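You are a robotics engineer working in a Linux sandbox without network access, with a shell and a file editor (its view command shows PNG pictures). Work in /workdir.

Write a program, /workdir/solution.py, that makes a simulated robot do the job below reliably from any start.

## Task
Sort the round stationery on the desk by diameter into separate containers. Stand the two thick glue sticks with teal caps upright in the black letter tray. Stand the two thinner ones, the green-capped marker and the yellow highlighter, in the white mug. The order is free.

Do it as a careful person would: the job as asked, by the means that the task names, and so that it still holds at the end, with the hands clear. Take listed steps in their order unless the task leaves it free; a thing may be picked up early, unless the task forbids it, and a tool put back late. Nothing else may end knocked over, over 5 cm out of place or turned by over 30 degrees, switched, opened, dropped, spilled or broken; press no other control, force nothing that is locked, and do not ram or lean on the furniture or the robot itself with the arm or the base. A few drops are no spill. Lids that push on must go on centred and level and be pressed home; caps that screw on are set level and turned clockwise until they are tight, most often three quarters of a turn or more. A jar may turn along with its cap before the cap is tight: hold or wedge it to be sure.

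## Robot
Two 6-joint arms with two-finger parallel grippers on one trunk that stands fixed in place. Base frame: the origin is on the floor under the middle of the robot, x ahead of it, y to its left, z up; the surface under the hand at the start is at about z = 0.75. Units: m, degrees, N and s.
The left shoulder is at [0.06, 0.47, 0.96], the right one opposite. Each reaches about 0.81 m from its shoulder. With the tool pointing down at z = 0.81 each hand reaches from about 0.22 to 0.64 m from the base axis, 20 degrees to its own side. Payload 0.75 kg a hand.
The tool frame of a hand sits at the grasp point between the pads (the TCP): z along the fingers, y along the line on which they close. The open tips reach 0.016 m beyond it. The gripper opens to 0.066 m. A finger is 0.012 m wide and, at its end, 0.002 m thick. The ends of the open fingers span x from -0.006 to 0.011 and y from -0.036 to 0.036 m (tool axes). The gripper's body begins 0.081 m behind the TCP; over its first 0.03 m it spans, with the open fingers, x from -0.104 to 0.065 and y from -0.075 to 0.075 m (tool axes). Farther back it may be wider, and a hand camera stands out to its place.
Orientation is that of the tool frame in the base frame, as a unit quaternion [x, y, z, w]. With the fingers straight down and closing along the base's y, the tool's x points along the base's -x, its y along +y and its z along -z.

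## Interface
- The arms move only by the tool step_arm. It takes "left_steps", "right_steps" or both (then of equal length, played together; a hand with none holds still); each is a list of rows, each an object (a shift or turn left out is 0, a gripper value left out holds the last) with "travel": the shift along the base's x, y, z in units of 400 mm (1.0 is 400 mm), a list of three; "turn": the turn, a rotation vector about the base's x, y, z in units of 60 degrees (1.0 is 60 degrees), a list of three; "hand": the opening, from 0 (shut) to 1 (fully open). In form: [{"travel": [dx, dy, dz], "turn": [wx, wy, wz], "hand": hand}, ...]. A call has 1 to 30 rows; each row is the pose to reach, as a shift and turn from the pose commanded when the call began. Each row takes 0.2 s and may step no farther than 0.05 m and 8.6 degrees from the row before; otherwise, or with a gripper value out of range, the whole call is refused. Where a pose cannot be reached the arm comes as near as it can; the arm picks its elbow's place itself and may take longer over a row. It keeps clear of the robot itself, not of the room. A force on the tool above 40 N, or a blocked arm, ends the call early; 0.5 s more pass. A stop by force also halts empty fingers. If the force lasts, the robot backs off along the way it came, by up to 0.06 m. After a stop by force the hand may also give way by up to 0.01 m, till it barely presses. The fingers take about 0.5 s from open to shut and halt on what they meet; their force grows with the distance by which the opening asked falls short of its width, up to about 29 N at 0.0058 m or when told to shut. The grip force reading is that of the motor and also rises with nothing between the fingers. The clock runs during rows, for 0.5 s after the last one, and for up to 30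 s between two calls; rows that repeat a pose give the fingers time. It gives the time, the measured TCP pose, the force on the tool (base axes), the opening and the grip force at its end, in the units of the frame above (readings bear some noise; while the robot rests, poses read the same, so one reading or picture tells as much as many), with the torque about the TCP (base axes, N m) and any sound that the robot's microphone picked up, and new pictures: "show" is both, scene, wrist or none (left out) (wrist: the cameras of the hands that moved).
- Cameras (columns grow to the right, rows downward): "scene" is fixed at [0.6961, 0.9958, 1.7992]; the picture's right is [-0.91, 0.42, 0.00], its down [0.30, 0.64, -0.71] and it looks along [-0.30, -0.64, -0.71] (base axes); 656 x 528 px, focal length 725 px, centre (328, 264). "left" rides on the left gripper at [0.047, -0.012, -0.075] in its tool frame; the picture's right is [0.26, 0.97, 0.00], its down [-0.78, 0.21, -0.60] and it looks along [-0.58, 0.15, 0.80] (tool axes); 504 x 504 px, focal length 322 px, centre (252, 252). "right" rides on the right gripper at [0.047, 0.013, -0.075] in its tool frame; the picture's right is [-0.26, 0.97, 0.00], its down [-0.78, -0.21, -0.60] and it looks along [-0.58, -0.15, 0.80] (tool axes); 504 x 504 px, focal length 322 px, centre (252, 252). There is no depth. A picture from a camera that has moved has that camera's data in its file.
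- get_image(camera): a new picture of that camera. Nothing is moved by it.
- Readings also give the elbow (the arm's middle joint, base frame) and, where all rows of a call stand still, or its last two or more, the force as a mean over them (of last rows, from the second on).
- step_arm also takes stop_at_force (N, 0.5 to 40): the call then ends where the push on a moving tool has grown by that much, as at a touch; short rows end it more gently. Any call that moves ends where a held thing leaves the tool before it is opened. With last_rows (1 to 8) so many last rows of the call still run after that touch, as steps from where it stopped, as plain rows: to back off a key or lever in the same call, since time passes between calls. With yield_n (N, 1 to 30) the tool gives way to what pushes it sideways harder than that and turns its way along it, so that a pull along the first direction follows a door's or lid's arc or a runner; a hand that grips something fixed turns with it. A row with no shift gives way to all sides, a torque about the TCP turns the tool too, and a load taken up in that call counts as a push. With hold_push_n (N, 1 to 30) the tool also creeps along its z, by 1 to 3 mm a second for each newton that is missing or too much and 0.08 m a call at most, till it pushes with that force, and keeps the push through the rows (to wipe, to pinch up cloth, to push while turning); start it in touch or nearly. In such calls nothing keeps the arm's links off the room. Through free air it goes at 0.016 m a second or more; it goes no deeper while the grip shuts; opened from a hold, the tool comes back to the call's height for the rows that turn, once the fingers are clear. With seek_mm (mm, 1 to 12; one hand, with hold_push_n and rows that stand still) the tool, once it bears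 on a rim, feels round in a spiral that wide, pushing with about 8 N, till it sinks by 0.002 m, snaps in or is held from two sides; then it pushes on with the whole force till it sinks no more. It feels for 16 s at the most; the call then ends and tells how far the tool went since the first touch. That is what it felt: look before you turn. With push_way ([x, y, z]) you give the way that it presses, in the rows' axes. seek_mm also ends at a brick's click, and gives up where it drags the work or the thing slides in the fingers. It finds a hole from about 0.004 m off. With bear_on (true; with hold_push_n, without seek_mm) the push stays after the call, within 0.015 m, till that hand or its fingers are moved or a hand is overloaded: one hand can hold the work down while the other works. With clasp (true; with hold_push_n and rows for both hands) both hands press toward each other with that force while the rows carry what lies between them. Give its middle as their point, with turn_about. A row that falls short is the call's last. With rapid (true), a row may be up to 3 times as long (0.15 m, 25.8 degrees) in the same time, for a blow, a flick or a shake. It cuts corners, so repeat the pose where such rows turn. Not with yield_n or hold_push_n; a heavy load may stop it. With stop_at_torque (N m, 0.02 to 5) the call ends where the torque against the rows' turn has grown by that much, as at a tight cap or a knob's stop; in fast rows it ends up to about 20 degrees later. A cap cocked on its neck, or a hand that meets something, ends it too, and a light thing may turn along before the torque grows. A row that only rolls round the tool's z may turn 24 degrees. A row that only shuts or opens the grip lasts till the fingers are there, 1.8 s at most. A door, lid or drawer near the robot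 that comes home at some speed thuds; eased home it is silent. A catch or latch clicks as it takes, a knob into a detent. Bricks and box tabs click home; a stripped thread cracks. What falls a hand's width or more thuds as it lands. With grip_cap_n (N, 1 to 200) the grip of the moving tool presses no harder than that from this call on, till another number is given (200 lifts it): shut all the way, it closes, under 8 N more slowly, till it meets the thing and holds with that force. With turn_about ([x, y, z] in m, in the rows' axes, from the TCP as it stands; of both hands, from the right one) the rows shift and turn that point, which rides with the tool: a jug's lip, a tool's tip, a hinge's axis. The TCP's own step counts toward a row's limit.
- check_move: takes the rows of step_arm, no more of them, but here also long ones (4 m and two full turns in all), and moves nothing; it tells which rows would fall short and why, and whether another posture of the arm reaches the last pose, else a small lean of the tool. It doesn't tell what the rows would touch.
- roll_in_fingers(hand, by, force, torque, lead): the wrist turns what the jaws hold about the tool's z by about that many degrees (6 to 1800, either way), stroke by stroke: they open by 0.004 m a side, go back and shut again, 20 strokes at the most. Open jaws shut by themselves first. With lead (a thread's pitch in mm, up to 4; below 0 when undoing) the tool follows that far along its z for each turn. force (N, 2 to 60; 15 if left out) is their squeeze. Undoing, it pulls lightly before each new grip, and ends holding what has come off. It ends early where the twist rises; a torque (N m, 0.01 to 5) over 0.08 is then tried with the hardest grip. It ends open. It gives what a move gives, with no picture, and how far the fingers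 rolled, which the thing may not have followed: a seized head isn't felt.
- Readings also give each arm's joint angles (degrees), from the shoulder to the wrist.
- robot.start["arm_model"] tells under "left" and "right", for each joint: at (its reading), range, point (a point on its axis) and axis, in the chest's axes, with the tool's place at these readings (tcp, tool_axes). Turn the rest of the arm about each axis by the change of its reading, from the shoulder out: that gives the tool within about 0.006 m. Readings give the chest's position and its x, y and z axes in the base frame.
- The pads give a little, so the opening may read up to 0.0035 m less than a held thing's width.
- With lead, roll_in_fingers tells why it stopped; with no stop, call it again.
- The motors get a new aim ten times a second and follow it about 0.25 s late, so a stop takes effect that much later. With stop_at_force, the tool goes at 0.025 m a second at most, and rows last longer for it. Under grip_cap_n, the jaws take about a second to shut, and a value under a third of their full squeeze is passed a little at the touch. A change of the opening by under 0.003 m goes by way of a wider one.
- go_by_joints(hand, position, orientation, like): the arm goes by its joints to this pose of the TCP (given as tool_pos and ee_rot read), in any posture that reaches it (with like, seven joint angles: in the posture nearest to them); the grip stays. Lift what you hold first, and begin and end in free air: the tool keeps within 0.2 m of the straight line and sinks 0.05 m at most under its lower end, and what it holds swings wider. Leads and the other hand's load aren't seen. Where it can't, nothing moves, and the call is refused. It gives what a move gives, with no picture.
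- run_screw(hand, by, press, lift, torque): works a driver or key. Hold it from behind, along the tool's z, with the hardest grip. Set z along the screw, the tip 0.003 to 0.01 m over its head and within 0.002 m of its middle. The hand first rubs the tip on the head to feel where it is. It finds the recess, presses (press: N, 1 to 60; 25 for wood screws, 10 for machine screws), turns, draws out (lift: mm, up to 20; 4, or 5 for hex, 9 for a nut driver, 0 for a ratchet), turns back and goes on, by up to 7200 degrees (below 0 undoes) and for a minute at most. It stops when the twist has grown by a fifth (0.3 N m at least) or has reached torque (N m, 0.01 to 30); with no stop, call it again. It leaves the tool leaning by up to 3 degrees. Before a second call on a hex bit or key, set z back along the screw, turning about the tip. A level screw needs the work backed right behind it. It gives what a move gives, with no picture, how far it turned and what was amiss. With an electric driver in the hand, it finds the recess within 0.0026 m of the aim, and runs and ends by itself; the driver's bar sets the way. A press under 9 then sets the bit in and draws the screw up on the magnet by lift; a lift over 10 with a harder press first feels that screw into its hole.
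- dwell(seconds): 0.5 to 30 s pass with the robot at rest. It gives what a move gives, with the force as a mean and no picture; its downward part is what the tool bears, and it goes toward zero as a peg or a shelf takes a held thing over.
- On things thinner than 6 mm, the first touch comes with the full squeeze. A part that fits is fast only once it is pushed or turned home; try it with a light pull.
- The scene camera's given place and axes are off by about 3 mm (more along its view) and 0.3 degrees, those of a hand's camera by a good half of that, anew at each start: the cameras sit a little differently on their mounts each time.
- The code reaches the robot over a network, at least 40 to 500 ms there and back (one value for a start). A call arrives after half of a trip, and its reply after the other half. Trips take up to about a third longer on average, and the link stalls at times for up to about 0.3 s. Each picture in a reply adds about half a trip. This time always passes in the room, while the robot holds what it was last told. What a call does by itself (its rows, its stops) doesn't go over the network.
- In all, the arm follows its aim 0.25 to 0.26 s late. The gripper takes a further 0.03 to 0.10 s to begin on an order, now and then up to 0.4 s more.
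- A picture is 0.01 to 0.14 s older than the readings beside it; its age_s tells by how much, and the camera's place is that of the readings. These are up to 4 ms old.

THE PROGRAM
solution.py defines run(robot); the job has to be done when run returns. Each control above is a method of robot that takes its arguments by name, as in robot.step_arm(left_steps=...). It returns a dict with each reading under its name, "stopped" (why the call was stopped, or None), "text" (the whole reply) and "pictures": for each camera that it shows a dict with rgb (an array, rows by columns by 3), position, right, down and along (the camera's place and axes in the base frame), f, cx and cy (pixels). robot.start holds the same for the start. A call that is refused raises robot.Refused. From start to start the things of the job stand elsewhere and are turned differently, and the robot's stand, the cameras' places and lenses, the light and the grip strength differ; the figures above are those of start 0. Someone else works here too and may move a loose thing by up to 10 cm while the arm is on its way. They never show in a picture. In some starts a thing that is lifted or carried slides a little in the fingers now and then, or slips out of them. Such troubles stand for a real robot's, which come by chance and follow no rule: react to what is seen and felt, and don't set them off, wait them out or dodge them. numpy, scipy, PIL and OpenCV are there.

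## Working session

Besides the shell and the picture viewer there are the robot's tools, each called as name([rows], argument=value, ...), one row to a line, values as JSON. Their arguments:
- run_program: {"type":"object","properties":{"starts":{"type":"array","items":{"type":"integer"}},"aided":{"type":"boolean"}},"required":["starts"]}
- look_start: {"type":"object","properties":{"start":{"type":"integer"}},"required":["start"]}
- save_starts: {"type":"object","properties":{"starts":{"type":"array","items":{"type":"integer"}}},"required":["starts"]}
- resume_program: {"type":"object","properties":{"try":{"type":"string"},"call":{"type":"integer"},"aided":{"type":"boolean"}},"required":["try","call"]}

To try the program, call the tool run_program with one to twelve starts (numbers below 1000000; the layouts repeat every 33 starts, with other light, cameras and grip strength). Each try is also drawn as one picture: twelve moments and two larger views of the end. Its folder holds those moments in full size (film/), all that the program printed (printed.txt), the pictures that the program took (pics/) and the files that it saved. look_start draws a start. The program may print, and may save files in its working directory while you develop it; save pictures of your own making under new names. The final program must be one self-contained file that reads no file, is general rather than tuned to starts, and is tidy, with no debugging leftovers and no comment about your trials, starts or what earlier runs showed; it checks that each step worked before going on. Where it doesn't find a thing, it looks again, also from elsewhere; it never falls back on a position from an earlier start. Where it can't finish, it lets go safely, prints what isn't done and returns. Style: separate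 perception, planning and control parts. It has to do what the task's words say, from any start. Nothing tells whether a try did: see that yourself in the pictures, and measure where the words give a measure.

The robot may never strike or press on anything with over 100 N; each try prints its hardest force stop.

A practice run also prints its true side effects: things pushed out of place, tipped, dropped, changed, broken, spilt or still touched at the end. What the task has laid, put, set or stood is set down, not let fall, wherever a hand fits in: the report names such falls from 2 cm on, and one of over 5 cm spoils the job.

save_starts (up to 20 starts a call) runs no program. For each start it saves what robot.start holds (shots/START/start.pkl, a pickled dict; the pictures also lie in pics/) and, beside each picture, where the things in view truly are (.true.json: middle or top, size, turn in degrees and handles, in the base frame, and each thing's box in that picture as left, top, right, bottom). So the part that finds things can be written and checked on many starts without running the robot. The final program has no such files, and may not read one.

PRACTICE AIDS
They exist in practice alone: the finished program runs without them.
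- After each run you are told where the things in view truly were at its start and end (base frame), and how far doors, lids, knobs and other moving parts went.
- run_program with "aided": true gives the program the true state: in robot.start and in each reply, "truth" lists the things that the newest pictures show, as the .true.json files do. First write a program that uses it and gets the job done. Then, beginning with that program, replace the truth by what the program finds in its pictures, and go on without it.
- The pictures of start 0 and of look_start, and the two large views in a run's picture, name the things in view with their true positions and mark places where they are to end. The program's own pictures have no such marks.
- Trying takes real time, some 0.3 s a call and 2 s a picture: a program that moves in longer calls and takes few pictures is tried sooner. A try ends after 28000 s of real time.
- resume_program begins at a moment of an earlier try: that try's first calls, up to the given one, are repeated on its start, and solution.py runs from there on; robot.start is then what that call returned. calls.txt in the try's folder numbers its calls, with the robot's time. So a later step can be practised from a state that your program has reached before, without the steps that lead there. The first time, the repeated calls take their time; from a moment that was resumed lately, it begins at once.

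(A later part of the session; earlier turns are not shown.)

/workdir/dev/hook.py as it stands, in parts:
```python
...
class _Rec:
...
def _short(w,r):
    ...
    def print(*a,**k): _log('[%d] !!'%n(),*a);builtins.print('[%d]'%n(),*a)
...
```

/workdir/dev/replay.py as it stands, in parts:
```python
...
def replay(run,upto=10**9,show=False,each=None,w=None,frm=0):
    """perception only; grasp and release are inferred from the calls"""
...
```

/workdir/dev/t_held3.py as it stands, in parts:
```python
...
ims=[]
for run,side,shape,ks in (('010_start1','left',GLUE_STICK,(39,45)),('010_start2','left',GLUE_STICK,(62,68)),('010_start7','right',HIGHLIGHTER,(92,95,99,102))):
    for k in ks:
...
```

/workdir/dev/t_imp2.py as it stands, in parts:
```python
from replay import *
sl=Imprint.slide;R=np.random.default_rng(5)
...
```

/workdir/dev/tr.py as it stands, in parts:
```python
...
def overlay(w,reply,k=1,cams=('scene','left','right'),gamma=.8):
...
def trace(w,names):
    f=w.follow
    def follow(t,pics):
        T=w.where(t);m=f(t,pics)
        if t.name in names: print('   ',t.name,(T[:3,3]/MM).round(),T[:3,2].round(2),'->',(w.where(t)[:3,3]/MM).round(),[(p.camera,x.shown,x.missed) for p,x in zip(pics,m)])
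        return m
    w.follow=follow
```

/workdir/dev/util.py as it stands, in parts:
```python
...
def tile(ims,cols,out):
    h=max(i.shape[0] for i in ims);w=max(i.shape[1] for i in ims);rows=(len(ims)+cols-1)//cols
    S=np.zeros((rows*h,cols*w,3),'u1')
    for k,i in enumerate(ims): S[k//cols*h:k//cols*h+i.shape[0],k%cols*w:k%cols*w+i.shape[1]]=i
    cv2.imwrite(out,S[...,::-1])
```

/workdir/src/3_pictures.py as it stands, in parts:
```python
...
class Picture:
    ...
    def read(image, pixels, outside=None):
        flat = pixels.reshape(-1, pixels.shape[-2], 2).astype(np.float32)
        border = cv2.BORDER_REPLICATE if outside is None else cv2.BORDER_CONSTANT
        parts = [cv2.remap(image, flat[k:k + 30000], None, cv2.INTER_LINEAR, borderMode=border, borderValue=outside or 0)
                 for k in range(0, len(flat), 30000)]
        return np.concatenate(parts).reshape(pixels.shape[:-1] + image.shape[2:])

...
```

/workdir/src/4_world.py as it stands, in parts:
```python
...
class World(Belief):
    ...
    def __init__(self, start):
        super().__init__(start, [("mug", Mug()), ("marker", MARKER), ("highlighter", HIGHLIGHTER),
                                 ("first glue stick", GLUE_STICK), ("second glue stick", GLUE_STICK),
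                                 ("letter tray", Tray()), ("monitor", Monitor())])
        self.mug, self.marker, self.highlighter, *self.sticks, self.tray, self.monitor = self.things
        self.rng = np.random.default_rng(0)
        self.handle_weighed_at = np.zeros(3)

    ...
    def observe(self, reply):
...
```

```bash
cd /workdir; sed -n 1,135p runs/010_start2/trace.txt | grep -v glide | cut -c1-190 | sed -n 18,100p
```

```text
 [39] look 0s mug:-1,-13,0LS mar:-1,-11,0LS hig:-1,-12,0S fir:1,-10,1S sec:-1,-11,0L let:2,-10,0S mon:1,-13,0RS
 [42] look 1s mug:-1,-13,0S mar:-1,-11,0LS hig:-1,-12,0 fir:1,-10,1S sec@-10,-27,-9L^37 let:2,-10,0RS mon:1,-13,0RS
[42] SET second glue stick left cost 1.7 tilt -16 q [ 46  12  90 -13  86 -57] route 2 open 44 at [362 214 847] in letter tray
   held [ 1.5 -0.2 47.8] 164.5 width 23.1
 [45] look 1s mug:-1,-12,0S mar:-1,-11,0 hig:-1,-12,0S fir:1,-11,1LS sec@-3,-19,-27L let:2,-10,0LRS mon:1,-13,0RS
 [47] look 1s mug:-1,-12,0S mar:-1,-11,0 hig:-1,-12,0S fir:1,-11,1S sec@-2,-19,-28L let:2,-10,0RS mon:1,-13,0RS
 [49] look 0s mug:-1,-12,0S mar:-1,-11,0 hig:-1,-12,0S fir:1,-11,1S sec@-2,-19,-29L let:2,-10,0RS mon:1,-13,0RS
   held [-0.8 -0.1 56.6] 163.7 width 23.0
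 [52] look 1s mug:-1,-12,0S mar:-1,-11,0L hig:0,-12,0S fir:2,-11,1S sec:2,-12,-1LS^90 let:3,-12,0LRS mon:2,-13,0RS
[53] PICK second glue stick left cost 6.6 tilt -15 q [ 50  22  93 -12  76 -48] route 1 open 46 at [359 189 770] in second glue stick
 [55] look 1s mug:-1,-12,0S mar:-1,-11,0L hig:0,-12,0S fir:2,-11,1S sec:2,-11,-1LS^90 let:3,-12,0LRS mon:2,-13,0RS
 [57] look 0s mug:-1,-12,0S mar:-1,-11,0 hig:0,-12,0S fir:2,-11,1S sec:2,-11,-1L^90 let:3,-12,0RS mon:2,-13,0RS
 [59] look 0s mug:-1,-12,0S mar:-1,-11,0S hig:0,-11,0S fir:2,-11,1S sec:2,-11,-1L^90 let:3,-12,0S mon:2,-13,0RS
 [62] look 3s mug:-1,-12,0S mar:0,-10,0 hig:0,-11,0S fir:5,-13,1S sec@1,-11,-1L^90 let:4,-10,0RS mon:2,-13,0RS
[62] SET second glue stick left cost 4.2 tilt 76 q [   2   25  109   34  115 -156] route 2 open 44 at [294 351 816] in letter tray
   held [12.5  0.3  8.5] -104.4 width 23.4
 [65] look 1s mug:-1,-12,0S mar:0,-10,0S hig:0,-11,0S fir:59,-57,-127 sec@0,-9,2L let:(343,304,750)RS mon:2,-13,0RS
 [68] look 1s mug:-1,-12,0S mar:-1,-10,0S hig:0,-11,0S fir:- sec@2,-9,1L let:(343,304,750)LRS mon:1,-13,0RS
 [71] look 1s mug:-1,-12,0S mar:-1,-10,0S hig:0,-11,0S fir:- sec@3,-10,0L let:(343,304,750)LRS mon:1,-13,0RS
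   held [12.6  0.1  7.9] -104.9 width 23.4
 [74] look 0s mug:-1,-12,0S mar:-1,-10,0S hig:0,-11,0S fir:- sec:3,-10,0 let:(343,304,750)S mon:1,-13,0RS
 [77] look 1s mug:-1,-12,0S mar:-1,-10,0S hig:0,-11,0S fir:2,-11,0S sec:1,-10,0S let:3,-10,0LRS mon:1,-13,0RS
[77] VIEW right [ 249. -353.  778.] True
 [80] look 1s mug:-1,-12,0S mar:-1,-10,0S hig:-2,-11,0RS fir:2,-11,0S sec:1,-9,0S let:3,-10,0LS mon:0,-12,0RS
[81] PICK highlighter right cost 6.7 tilt 22 q [ 47   3 123 -10  75 157] route 1 open 39 at [ 258 -315  768] in highlighter
 [83] look 1s mug:-2,-12,0S mar:-2,-10,0S hig:-2,-10,0RS fir:1,-10,0S sec:1,-9,0S let:2,-10,0LS mon:0,-12,0S
 [85] look 1s mug:-2,-12,0S mar:-2,-10,0S hig:-2,-10,0RS fir:1,-10,0S sec:1,-9,0S let:2,-10,0LS mon:0,-12,0S
 [87] look 1s mug:- mar:-2,-10,0S hig:-3,-10,0R fir:1,-10,0S sec:1,-9,0S let:2,-10,0LS mon:0,-12,0S
 [90] look 1s mug:-2,-12,1S mar:-2,-10,0S hig@-2,-10,1R^93 fir:1,-10,0S sec:1,-9,0S let:2,-10,0LS mon:0,-11,0S
[90] VIEW left [ 311. -138.  840.] True
 [93] look 1s mug:-1,-12,1LS mar:-2,-10,0S hig@-2,-10,0R^93 fir:1,-11,0S sec:1,-9,0S let:2,-10,0S mon:0,-11,0LS
[95] SET highlighter right cost 2.7 tilt -54 q [ 35  12 106  59  71  70] route 2 open 27 at [ 311 -136  861] in mug
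   held [-31.7  -0.1  24.9] -65.3 width 14.6
 [98] look 1s mug:-2,-12,0RS mar:-2,-10,0S hig@-3,-12,1RS^168 fir:1,-11,0S sec:1,-9,0S let:2,-10,0LRS mon:0,-11,0S
 [100] look 1s mug:-2,-12,1S mar:-2,-10,0RS hig@-3,-11,1RS^169 fir:1,-11,0S sec:1,-9,0S let:2,-9,0LS mon:0,-11,0S
 [102] look 1s mug:-2,-11,1S mar:-2,-10,0RS hig@-2,-10,1RS^168 fir:1,-11,0S sec:1,-10,0S let:2,-10,0LS mon:-1,-11,0S
   held [-32.3   0.   26. ] -65.2 width 14.6
 [105] look 1s mug:-2,-11,1RS mar:-2,-10,0RS hig:-2,-11,1RS^157 fir:1,-11,0S sec:1,-10,0S let:2,-10,0LS mon:0,-11,0S
[105] !! there is no way to grasp the marker
 [106] look 2s mug:-2,-11,1RS mar:-2,-10,0RS hig:-2,-11,1RS^157 fir:1,-11,0S sec:1,-10,0S let:2,-10,0LS mon:0,-11,0S
[106] !! there is no way to grasp the marker
 [107] look 2s mug:-2,-11,1RS mar:-2,-10,0RS hig:-2,-11,1RS^157 fir:1,-11,0S sec:1,-10,0S let:2,-10,0LS mon:0,-11,0S
[107] !! there is no way to grasp the marker
 [108] look 1s mug:-2,-11,1RS mar:-2,-10,0RS hig:-2,-11,1RS^157 fir:1,-11,0S sec:1,-10,0S let:2,-10,0LS mon:0,-11,0S
[108] !! there is no way to grasp the marker
 [109] look 2s mug:-2,-11,1RS mar:-2,-10,0RS hig:-2,-11,1RS^157 fir:1,-11,0S sec:1,-10,0S let:2,-10,0LS mon:0,-11,0S
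[109] !! there is no way to grasp the marker
 [110] look 1s mug:-2,-11,1RS mar:-2,-10,0RS hig:-2,-11,1RS^157 fir:1,-11,0S sec:1,-10,0S let:2,-10,0LS mon:0,-11,0S
[110] !! there is no way to grasp the marker
 [111] look 2s mug:-2,-11,1RS mar:-2,-10,0RS hig:-2,-11,1RS^157 fir:1,-11,0S sec:1,-10,0S let:2,-10,0LS mon:0,-11,0S
[111] !! there is no way to grasp the marker
 [112] look 2s mug:-2,-11,1RS mar:-2,-10,0RS hig:-2,-11,1RS^157 fir:1,-11,0S sec:1,-10,0S let:2,-10,0LS mon:0,-11,0S
[112] !! there is no way to grasp the marker
 [113] look 1s mug:-2,-11,1RS mar:-2,-10,0RS hig:-2,-11,1RS^157 fir:1,-11,0S sec:1,-10,0S let:2,-10,0LS mon:0,-11,0S
[113] !! there is no way to grasp the marker
 [114] look 1s mug:-2,-11,1RS mar:-2,-10,0RS hig:-2,-11,1RS^157 fir:1,-11,0S sec:1,-10,0S let:2,-10,0LS mon:0,-11,0S
[114] !! there is no way to grasp the marker
 [115] look 1s mug:-2,-11,1RS mar:-2,-10,0RS hig:-2,-11,1RS^157 fir:1,-11,0S sec:1,-10,0S let:2,-10,0LS mon:0,-11,0S
[115] !! there is no way to grasp the marker
 [116] look 1s mug:-2,-11,1RS mar:-2,-10,0RS hig:-2,-11,1RS^157 fir:1,-11,0S sec:1,-10,0S let:2,-10,0LS mon:0,-11,0S
[116] !! there is no way to grasp the marker
 [117] look 1s mug:-2,-11,1RS mar:-2,-10,0RS hig:-2,-11,1RS^157 fir:1,-11,0S sec:1,-10,0S let:2,-10,0LS mon:0,-11,0S
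[117] !! there is no way to grasp the marker
 [118] look 1s mug:-2,-11,1RS mar:-2,-10,0RS hig:-2,-11,1RS^157 fir:1,-11,0S sec:1,-10,0S let:2,-10,0LS mon:0,-11,0S
[118] !! there is no way to grasp the marker
 [119] look 1s mug:-2,-11,1RS mar:-2,-10,0RS hig:-2,-11,1RS^157 fir:1,-11,0S sec:1,-10,0S let:2,-10,0LS mon:0,-11,0S
[119] !! there is no way to grasp the marker
 [120] look 1s mug:-2,-11,1RS mar:-2,-10,0RS hig:-2,-11,1RS^157 fir:1,-11,0S sec:1,-10,0S let:2,-10,0LS mon:0,-11,0S
[120] !! there is no way to grasp the marker
 [121] look 1s mug:-2,-11,1RS mar:-2,-10,0RS hig:-2,-11,1RS^157 fir:1,-11,0S sec:1,-10,0S let:2,-10,0LS mon:0,-11,0S
[121] !! there is no way to grasp the marker
 [122] look 1s mug:-2,-11,1RS mar:-2,-10,0RS hig:-2,-11,1RS^157 fir:1,-11,0S sec:1,-10,0S let:2,-10,0LS mon:0,-11,0S
[125] PICK marker left cost 4.2 tilt 7 q [ 68  21  88   2  64 -15] route 1 open 40 at [243   4 768] in marker
 [127] look 1s mug:-2,-12,1LS mar:-2,-10,0LS hig:-2,-11,0LS^157 fir:1,-11,0S sec:1,-10,0S let:2,-10,0RS mon:0,-11,0RS
 [129] look 1s mug:-2,-12,1LS mar:-2,-10,0LS hig:-2,-11,0S^157 fir:1,-11,0S sec:1,-10,0S let:2,-10,0RS mon:0,-11,0RS
 [131] look 1s mug:-2,-12,1S mar:-2,-10,0L hig:-2,-11,0S^157 fir:1,-11,0S sec:1,-10,0S let:2,-10,0RS mon:0,-11,0RS
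 [134] look 1s mug:-2,-12,1S mar@-2,-10,1LR^81 hig:(305,-125,816)^157 fir:1,-11,0S sec:1,-10,0S let:2,-11,0LRS mon:0,-11,0RS
[134] SET marker left cost 0.7 tilt 15 q [52 38 58  2 68 -9] route 1 open 38 at [420  -3 771] in monitor
   held [-37.7  -0.9  23.1] 105.2 width 19.3
 [136] look 1s mug:-2,-12,1S mar@-3,-12,2LRS hig:-2,-11,0^157 fir:1,-11,0S sec:1,-10,0S let:2,-11,0RS mon:0,-11,0RS
 [138] look 1s mug:-2,-12,1 mar@-2,-12,1LRS hig:(305,-125,816)^156 fir:1,-11,0S sec:1,-10,0S let:2,-11,0S mon:0,-11,0RS
 [141] look 1s mug:-2,-12,1 mar@-1,-12,2LRS hig:(305,-125,816)^156 fir:1,-11,0S sec:1,-10,0S let:2,-11,0S mon:0,-11,0RS
   held [-37.6  -1.   23.6] 105.2 width 19.3
```

```bash
cd /workdir/dev; export OMP_NUM_THREADS=1; cat > t_deny.py <<'E'
from replay import *
ims=[]
for run,ks,name in (('010_start2',(68,),'first glue stick'),('010_start2',(87,),'mug'),('010_start7',(40,67),'glue stick')):
    def each(w,k,r):
        if k in ks:
            w.read(r);ims.extend(overlay(w,r,1));trace(w,[t.name for t in w.things if name in t.name]);print(run,k);w.observe(r);del w.follow;print(_short(w,r))
    replay(run,max(ks),each=each)
tile([cv2.resize(i,(500,480)) for i in ims],3,'a.png')
E
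sed -i 's/^from replay import \*/from replay import *\nfrom replay import _short/' t_deny.py; python3 t_deny.py | cut -c1-200
```

```text
010_start2 68
    first glue stick [348. 302. 803.] [ 0. -0.  1.] -> [348. 302. 803.] [('scene', 0, 5), ('left', 6, 4), ('right', 0, 0)]
mug:0,-12,0S mar:0,-10,0S hig:-12,-50,7S^62 fir:5,-12,1 sec@0,-9,1L let:(347,301,750)LRS mon:2,-12,0RS
010_start2 87
    mug [ 303. -171.  750.] [-0.01  0.    1.  ] -> [ 303. -171.  750.] [('scene', 11, 26), ('left', 0, 0), ('right', 0, 0)]
    mug [315. 165. 750.] [0. 0. 1.] -> [315. 165. 750.] [('scene', 13, 35)]
    mug [345. -45. 750.] [0. 0. 1.] -> [345. -45. 750.] [('scene', 22, 26)]
    mug [415. 165. 750.] [0. 0. 1.] -> [415. 165. 750.] [('scene', 17, 31)]
    mug [295. 415. 750.] [0. 0. 1.] -> [295. 415. 750.] [('scene', 20, 28)]
    mug [ 285. -200.  750.] [0. 0. 1.] -> [ 285. -200.  750.] [('scene', 14, 11)]
    mug [485. 390. 750.] [0. 0. 1.] -> [485. 390. 750.] [('left', 6, 21)]
    mug [395. 150. 750.] [0. 0. 1.] -> [395. 150. 750.] [('left', 11, 13)]
    mug [430. 355. 750.] [0. 0. 1.] -> [430. 355. 750.] [('left', 6, 3)]
    mug [ 605. -145.  750.] [0. 0. 1.] -> [ 605. -145.  750.] [('left', 0, 7)]
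    mug [ 465. -350.  750.] [0. 0. 1.] -> [ 465. -350.  750.] [('left', 0, 15)]
    mug [ 290. -515.  750.] [0. 0. 1.] -> [ 290. -515.  750.] [('right', 0, 3)]
mug:- mar:-2,-10,0S hig:-3,-11,0R fir:1,-11,0S sec:1,-10,0S let:2,-10,0LS mon:-1,-13,0S
010_start7 40
    first glue stick [403.   1. 799.] [-0. -0.  1.] -> [403.   1. 799.] [('scene', 9, 1), ('left', 32, 5), ('right', 0, 2)]
    second glue stick [370. 115. 798.] [0. 0. 1.] -> [370. 115. 798.] [('scene', 9, 12), ('left', 0, 0), ('right', 0, 0)]
    second glue stick [367. 112. 798.] [0. 0. 1.] -> [367. 112. 798.] [('scene', 14, 6)]
    second glue stick [398.  -1. 798.] [0. 0. 1.] -> [398.  -1. 798.] [('scene', 0, 0)]
    second glue stick [318. 177. 762.] [ 0.5  -0.87  0.  ] -> [319. 175. 762.] [('scene', 17, 2)]
    second glue stick [319. 175. 762.] [ 0.51 -0.86 -0.  ] -> [319. 175. 762.] [('left', 0, 0), ('right', 0, 14)]
    second glue stick [348. 125. 762.] [-0.5   0.87  0.  ] -> [349. 125. 762.] [('scene', 17, 3)]
    second glue stick [349. 125. 762.] [-0.52  0.85 -0.  ] -> [349. 125. 762.] [('left', 0, 0), ('right', 0, 15)]
    second glue stick [311. 172. 762.] [ 0.87 -0.5   0.  ] -> [311. 172. 762.] [('scene', 10, 12)]
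    second glue stick [330. 180. 762.] [-0.17 -0.98  0.  ] -> [330. 180. 762.] [('scene', 13, 9)]
    second glue stick [318. 177. 762.] [ 0.5  -0.87  0.  ] -> [318. 175. 761.] [('scene', 17, 2)]
    second glue stick [318. 175. 761.] [ 0.51 -0.86 -0.  ] -> [318. 175. 761.] [('left', 0, 0), ('right', 0, 13)]
    second glue stick [348. 125. 762.] [-0.5   0.87  0.  ] -> [350. 125. 762.] [('scene', 16, 4)]
    second glue stick [350. 125. 762.] [-0.54  0.84  0.01] -> [350. 125. 762.] [('left', 0, 0), ('right', 0, 11)]
    second glue stick [404.   1. 798.] [0. 0. 1.] -> [404.   1. 798.] [('left', 0, 0)]
    second glue stick [527.  44. 762.] [-0.94 -0.34  0.  ] -> [527.  44. 762.] [('left', 0, 0)]
    second glue stick [550.   0. 762.] [-1.  0.  0.] -> [550.   0. 762.] [('left', 0, 0)]
    second glue stick [483.  26. 762.] [0.94 0.34 0.  ] -> [483.  26. 762.] [('left', 0, 0)]
    second glue stick [524.   2. 762.] [-0.34  0.94  0.  ] -> [524.   2. 762.] [('left', 0, 0)]
    second glue stick [527.  44. 762.] [-0.94 -0.34  0.  ] -> [527.  44. 762.] [('left', 0, 0)]
    second glue stick [550.   0. 762.] [-1.  0.  0.] -> [550.   0. 762.] [('left', 0, 0)]
mug:-1,0,1LRS mar:0,-1,-1S hig:1,-1,0S fir:1,0,1L sec:- let:12,1,0S mon:(558,-215,750)RS
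010_start7 67
    second glue stick [495. 316. 934.] [-0.01 -0.    1.  ] -> [495. 316. 934.] [('scene', 0, 4), ('left', 14, 4), ('right', 0, 0)]
    first glue stick [461. 384. 802.] [ 0. -0.  1.] -> [461. 384. 802.] [('scene', 0, 9), ('left', 0, 0), ('right', 0, 0)]
mug:-2,1,1RS mar:-1,-1,0S hig:0,-2,0S fir:0,1,0 sec@1,0,1 let:6,1,0LRS mon:(557,-215,750)RS
```

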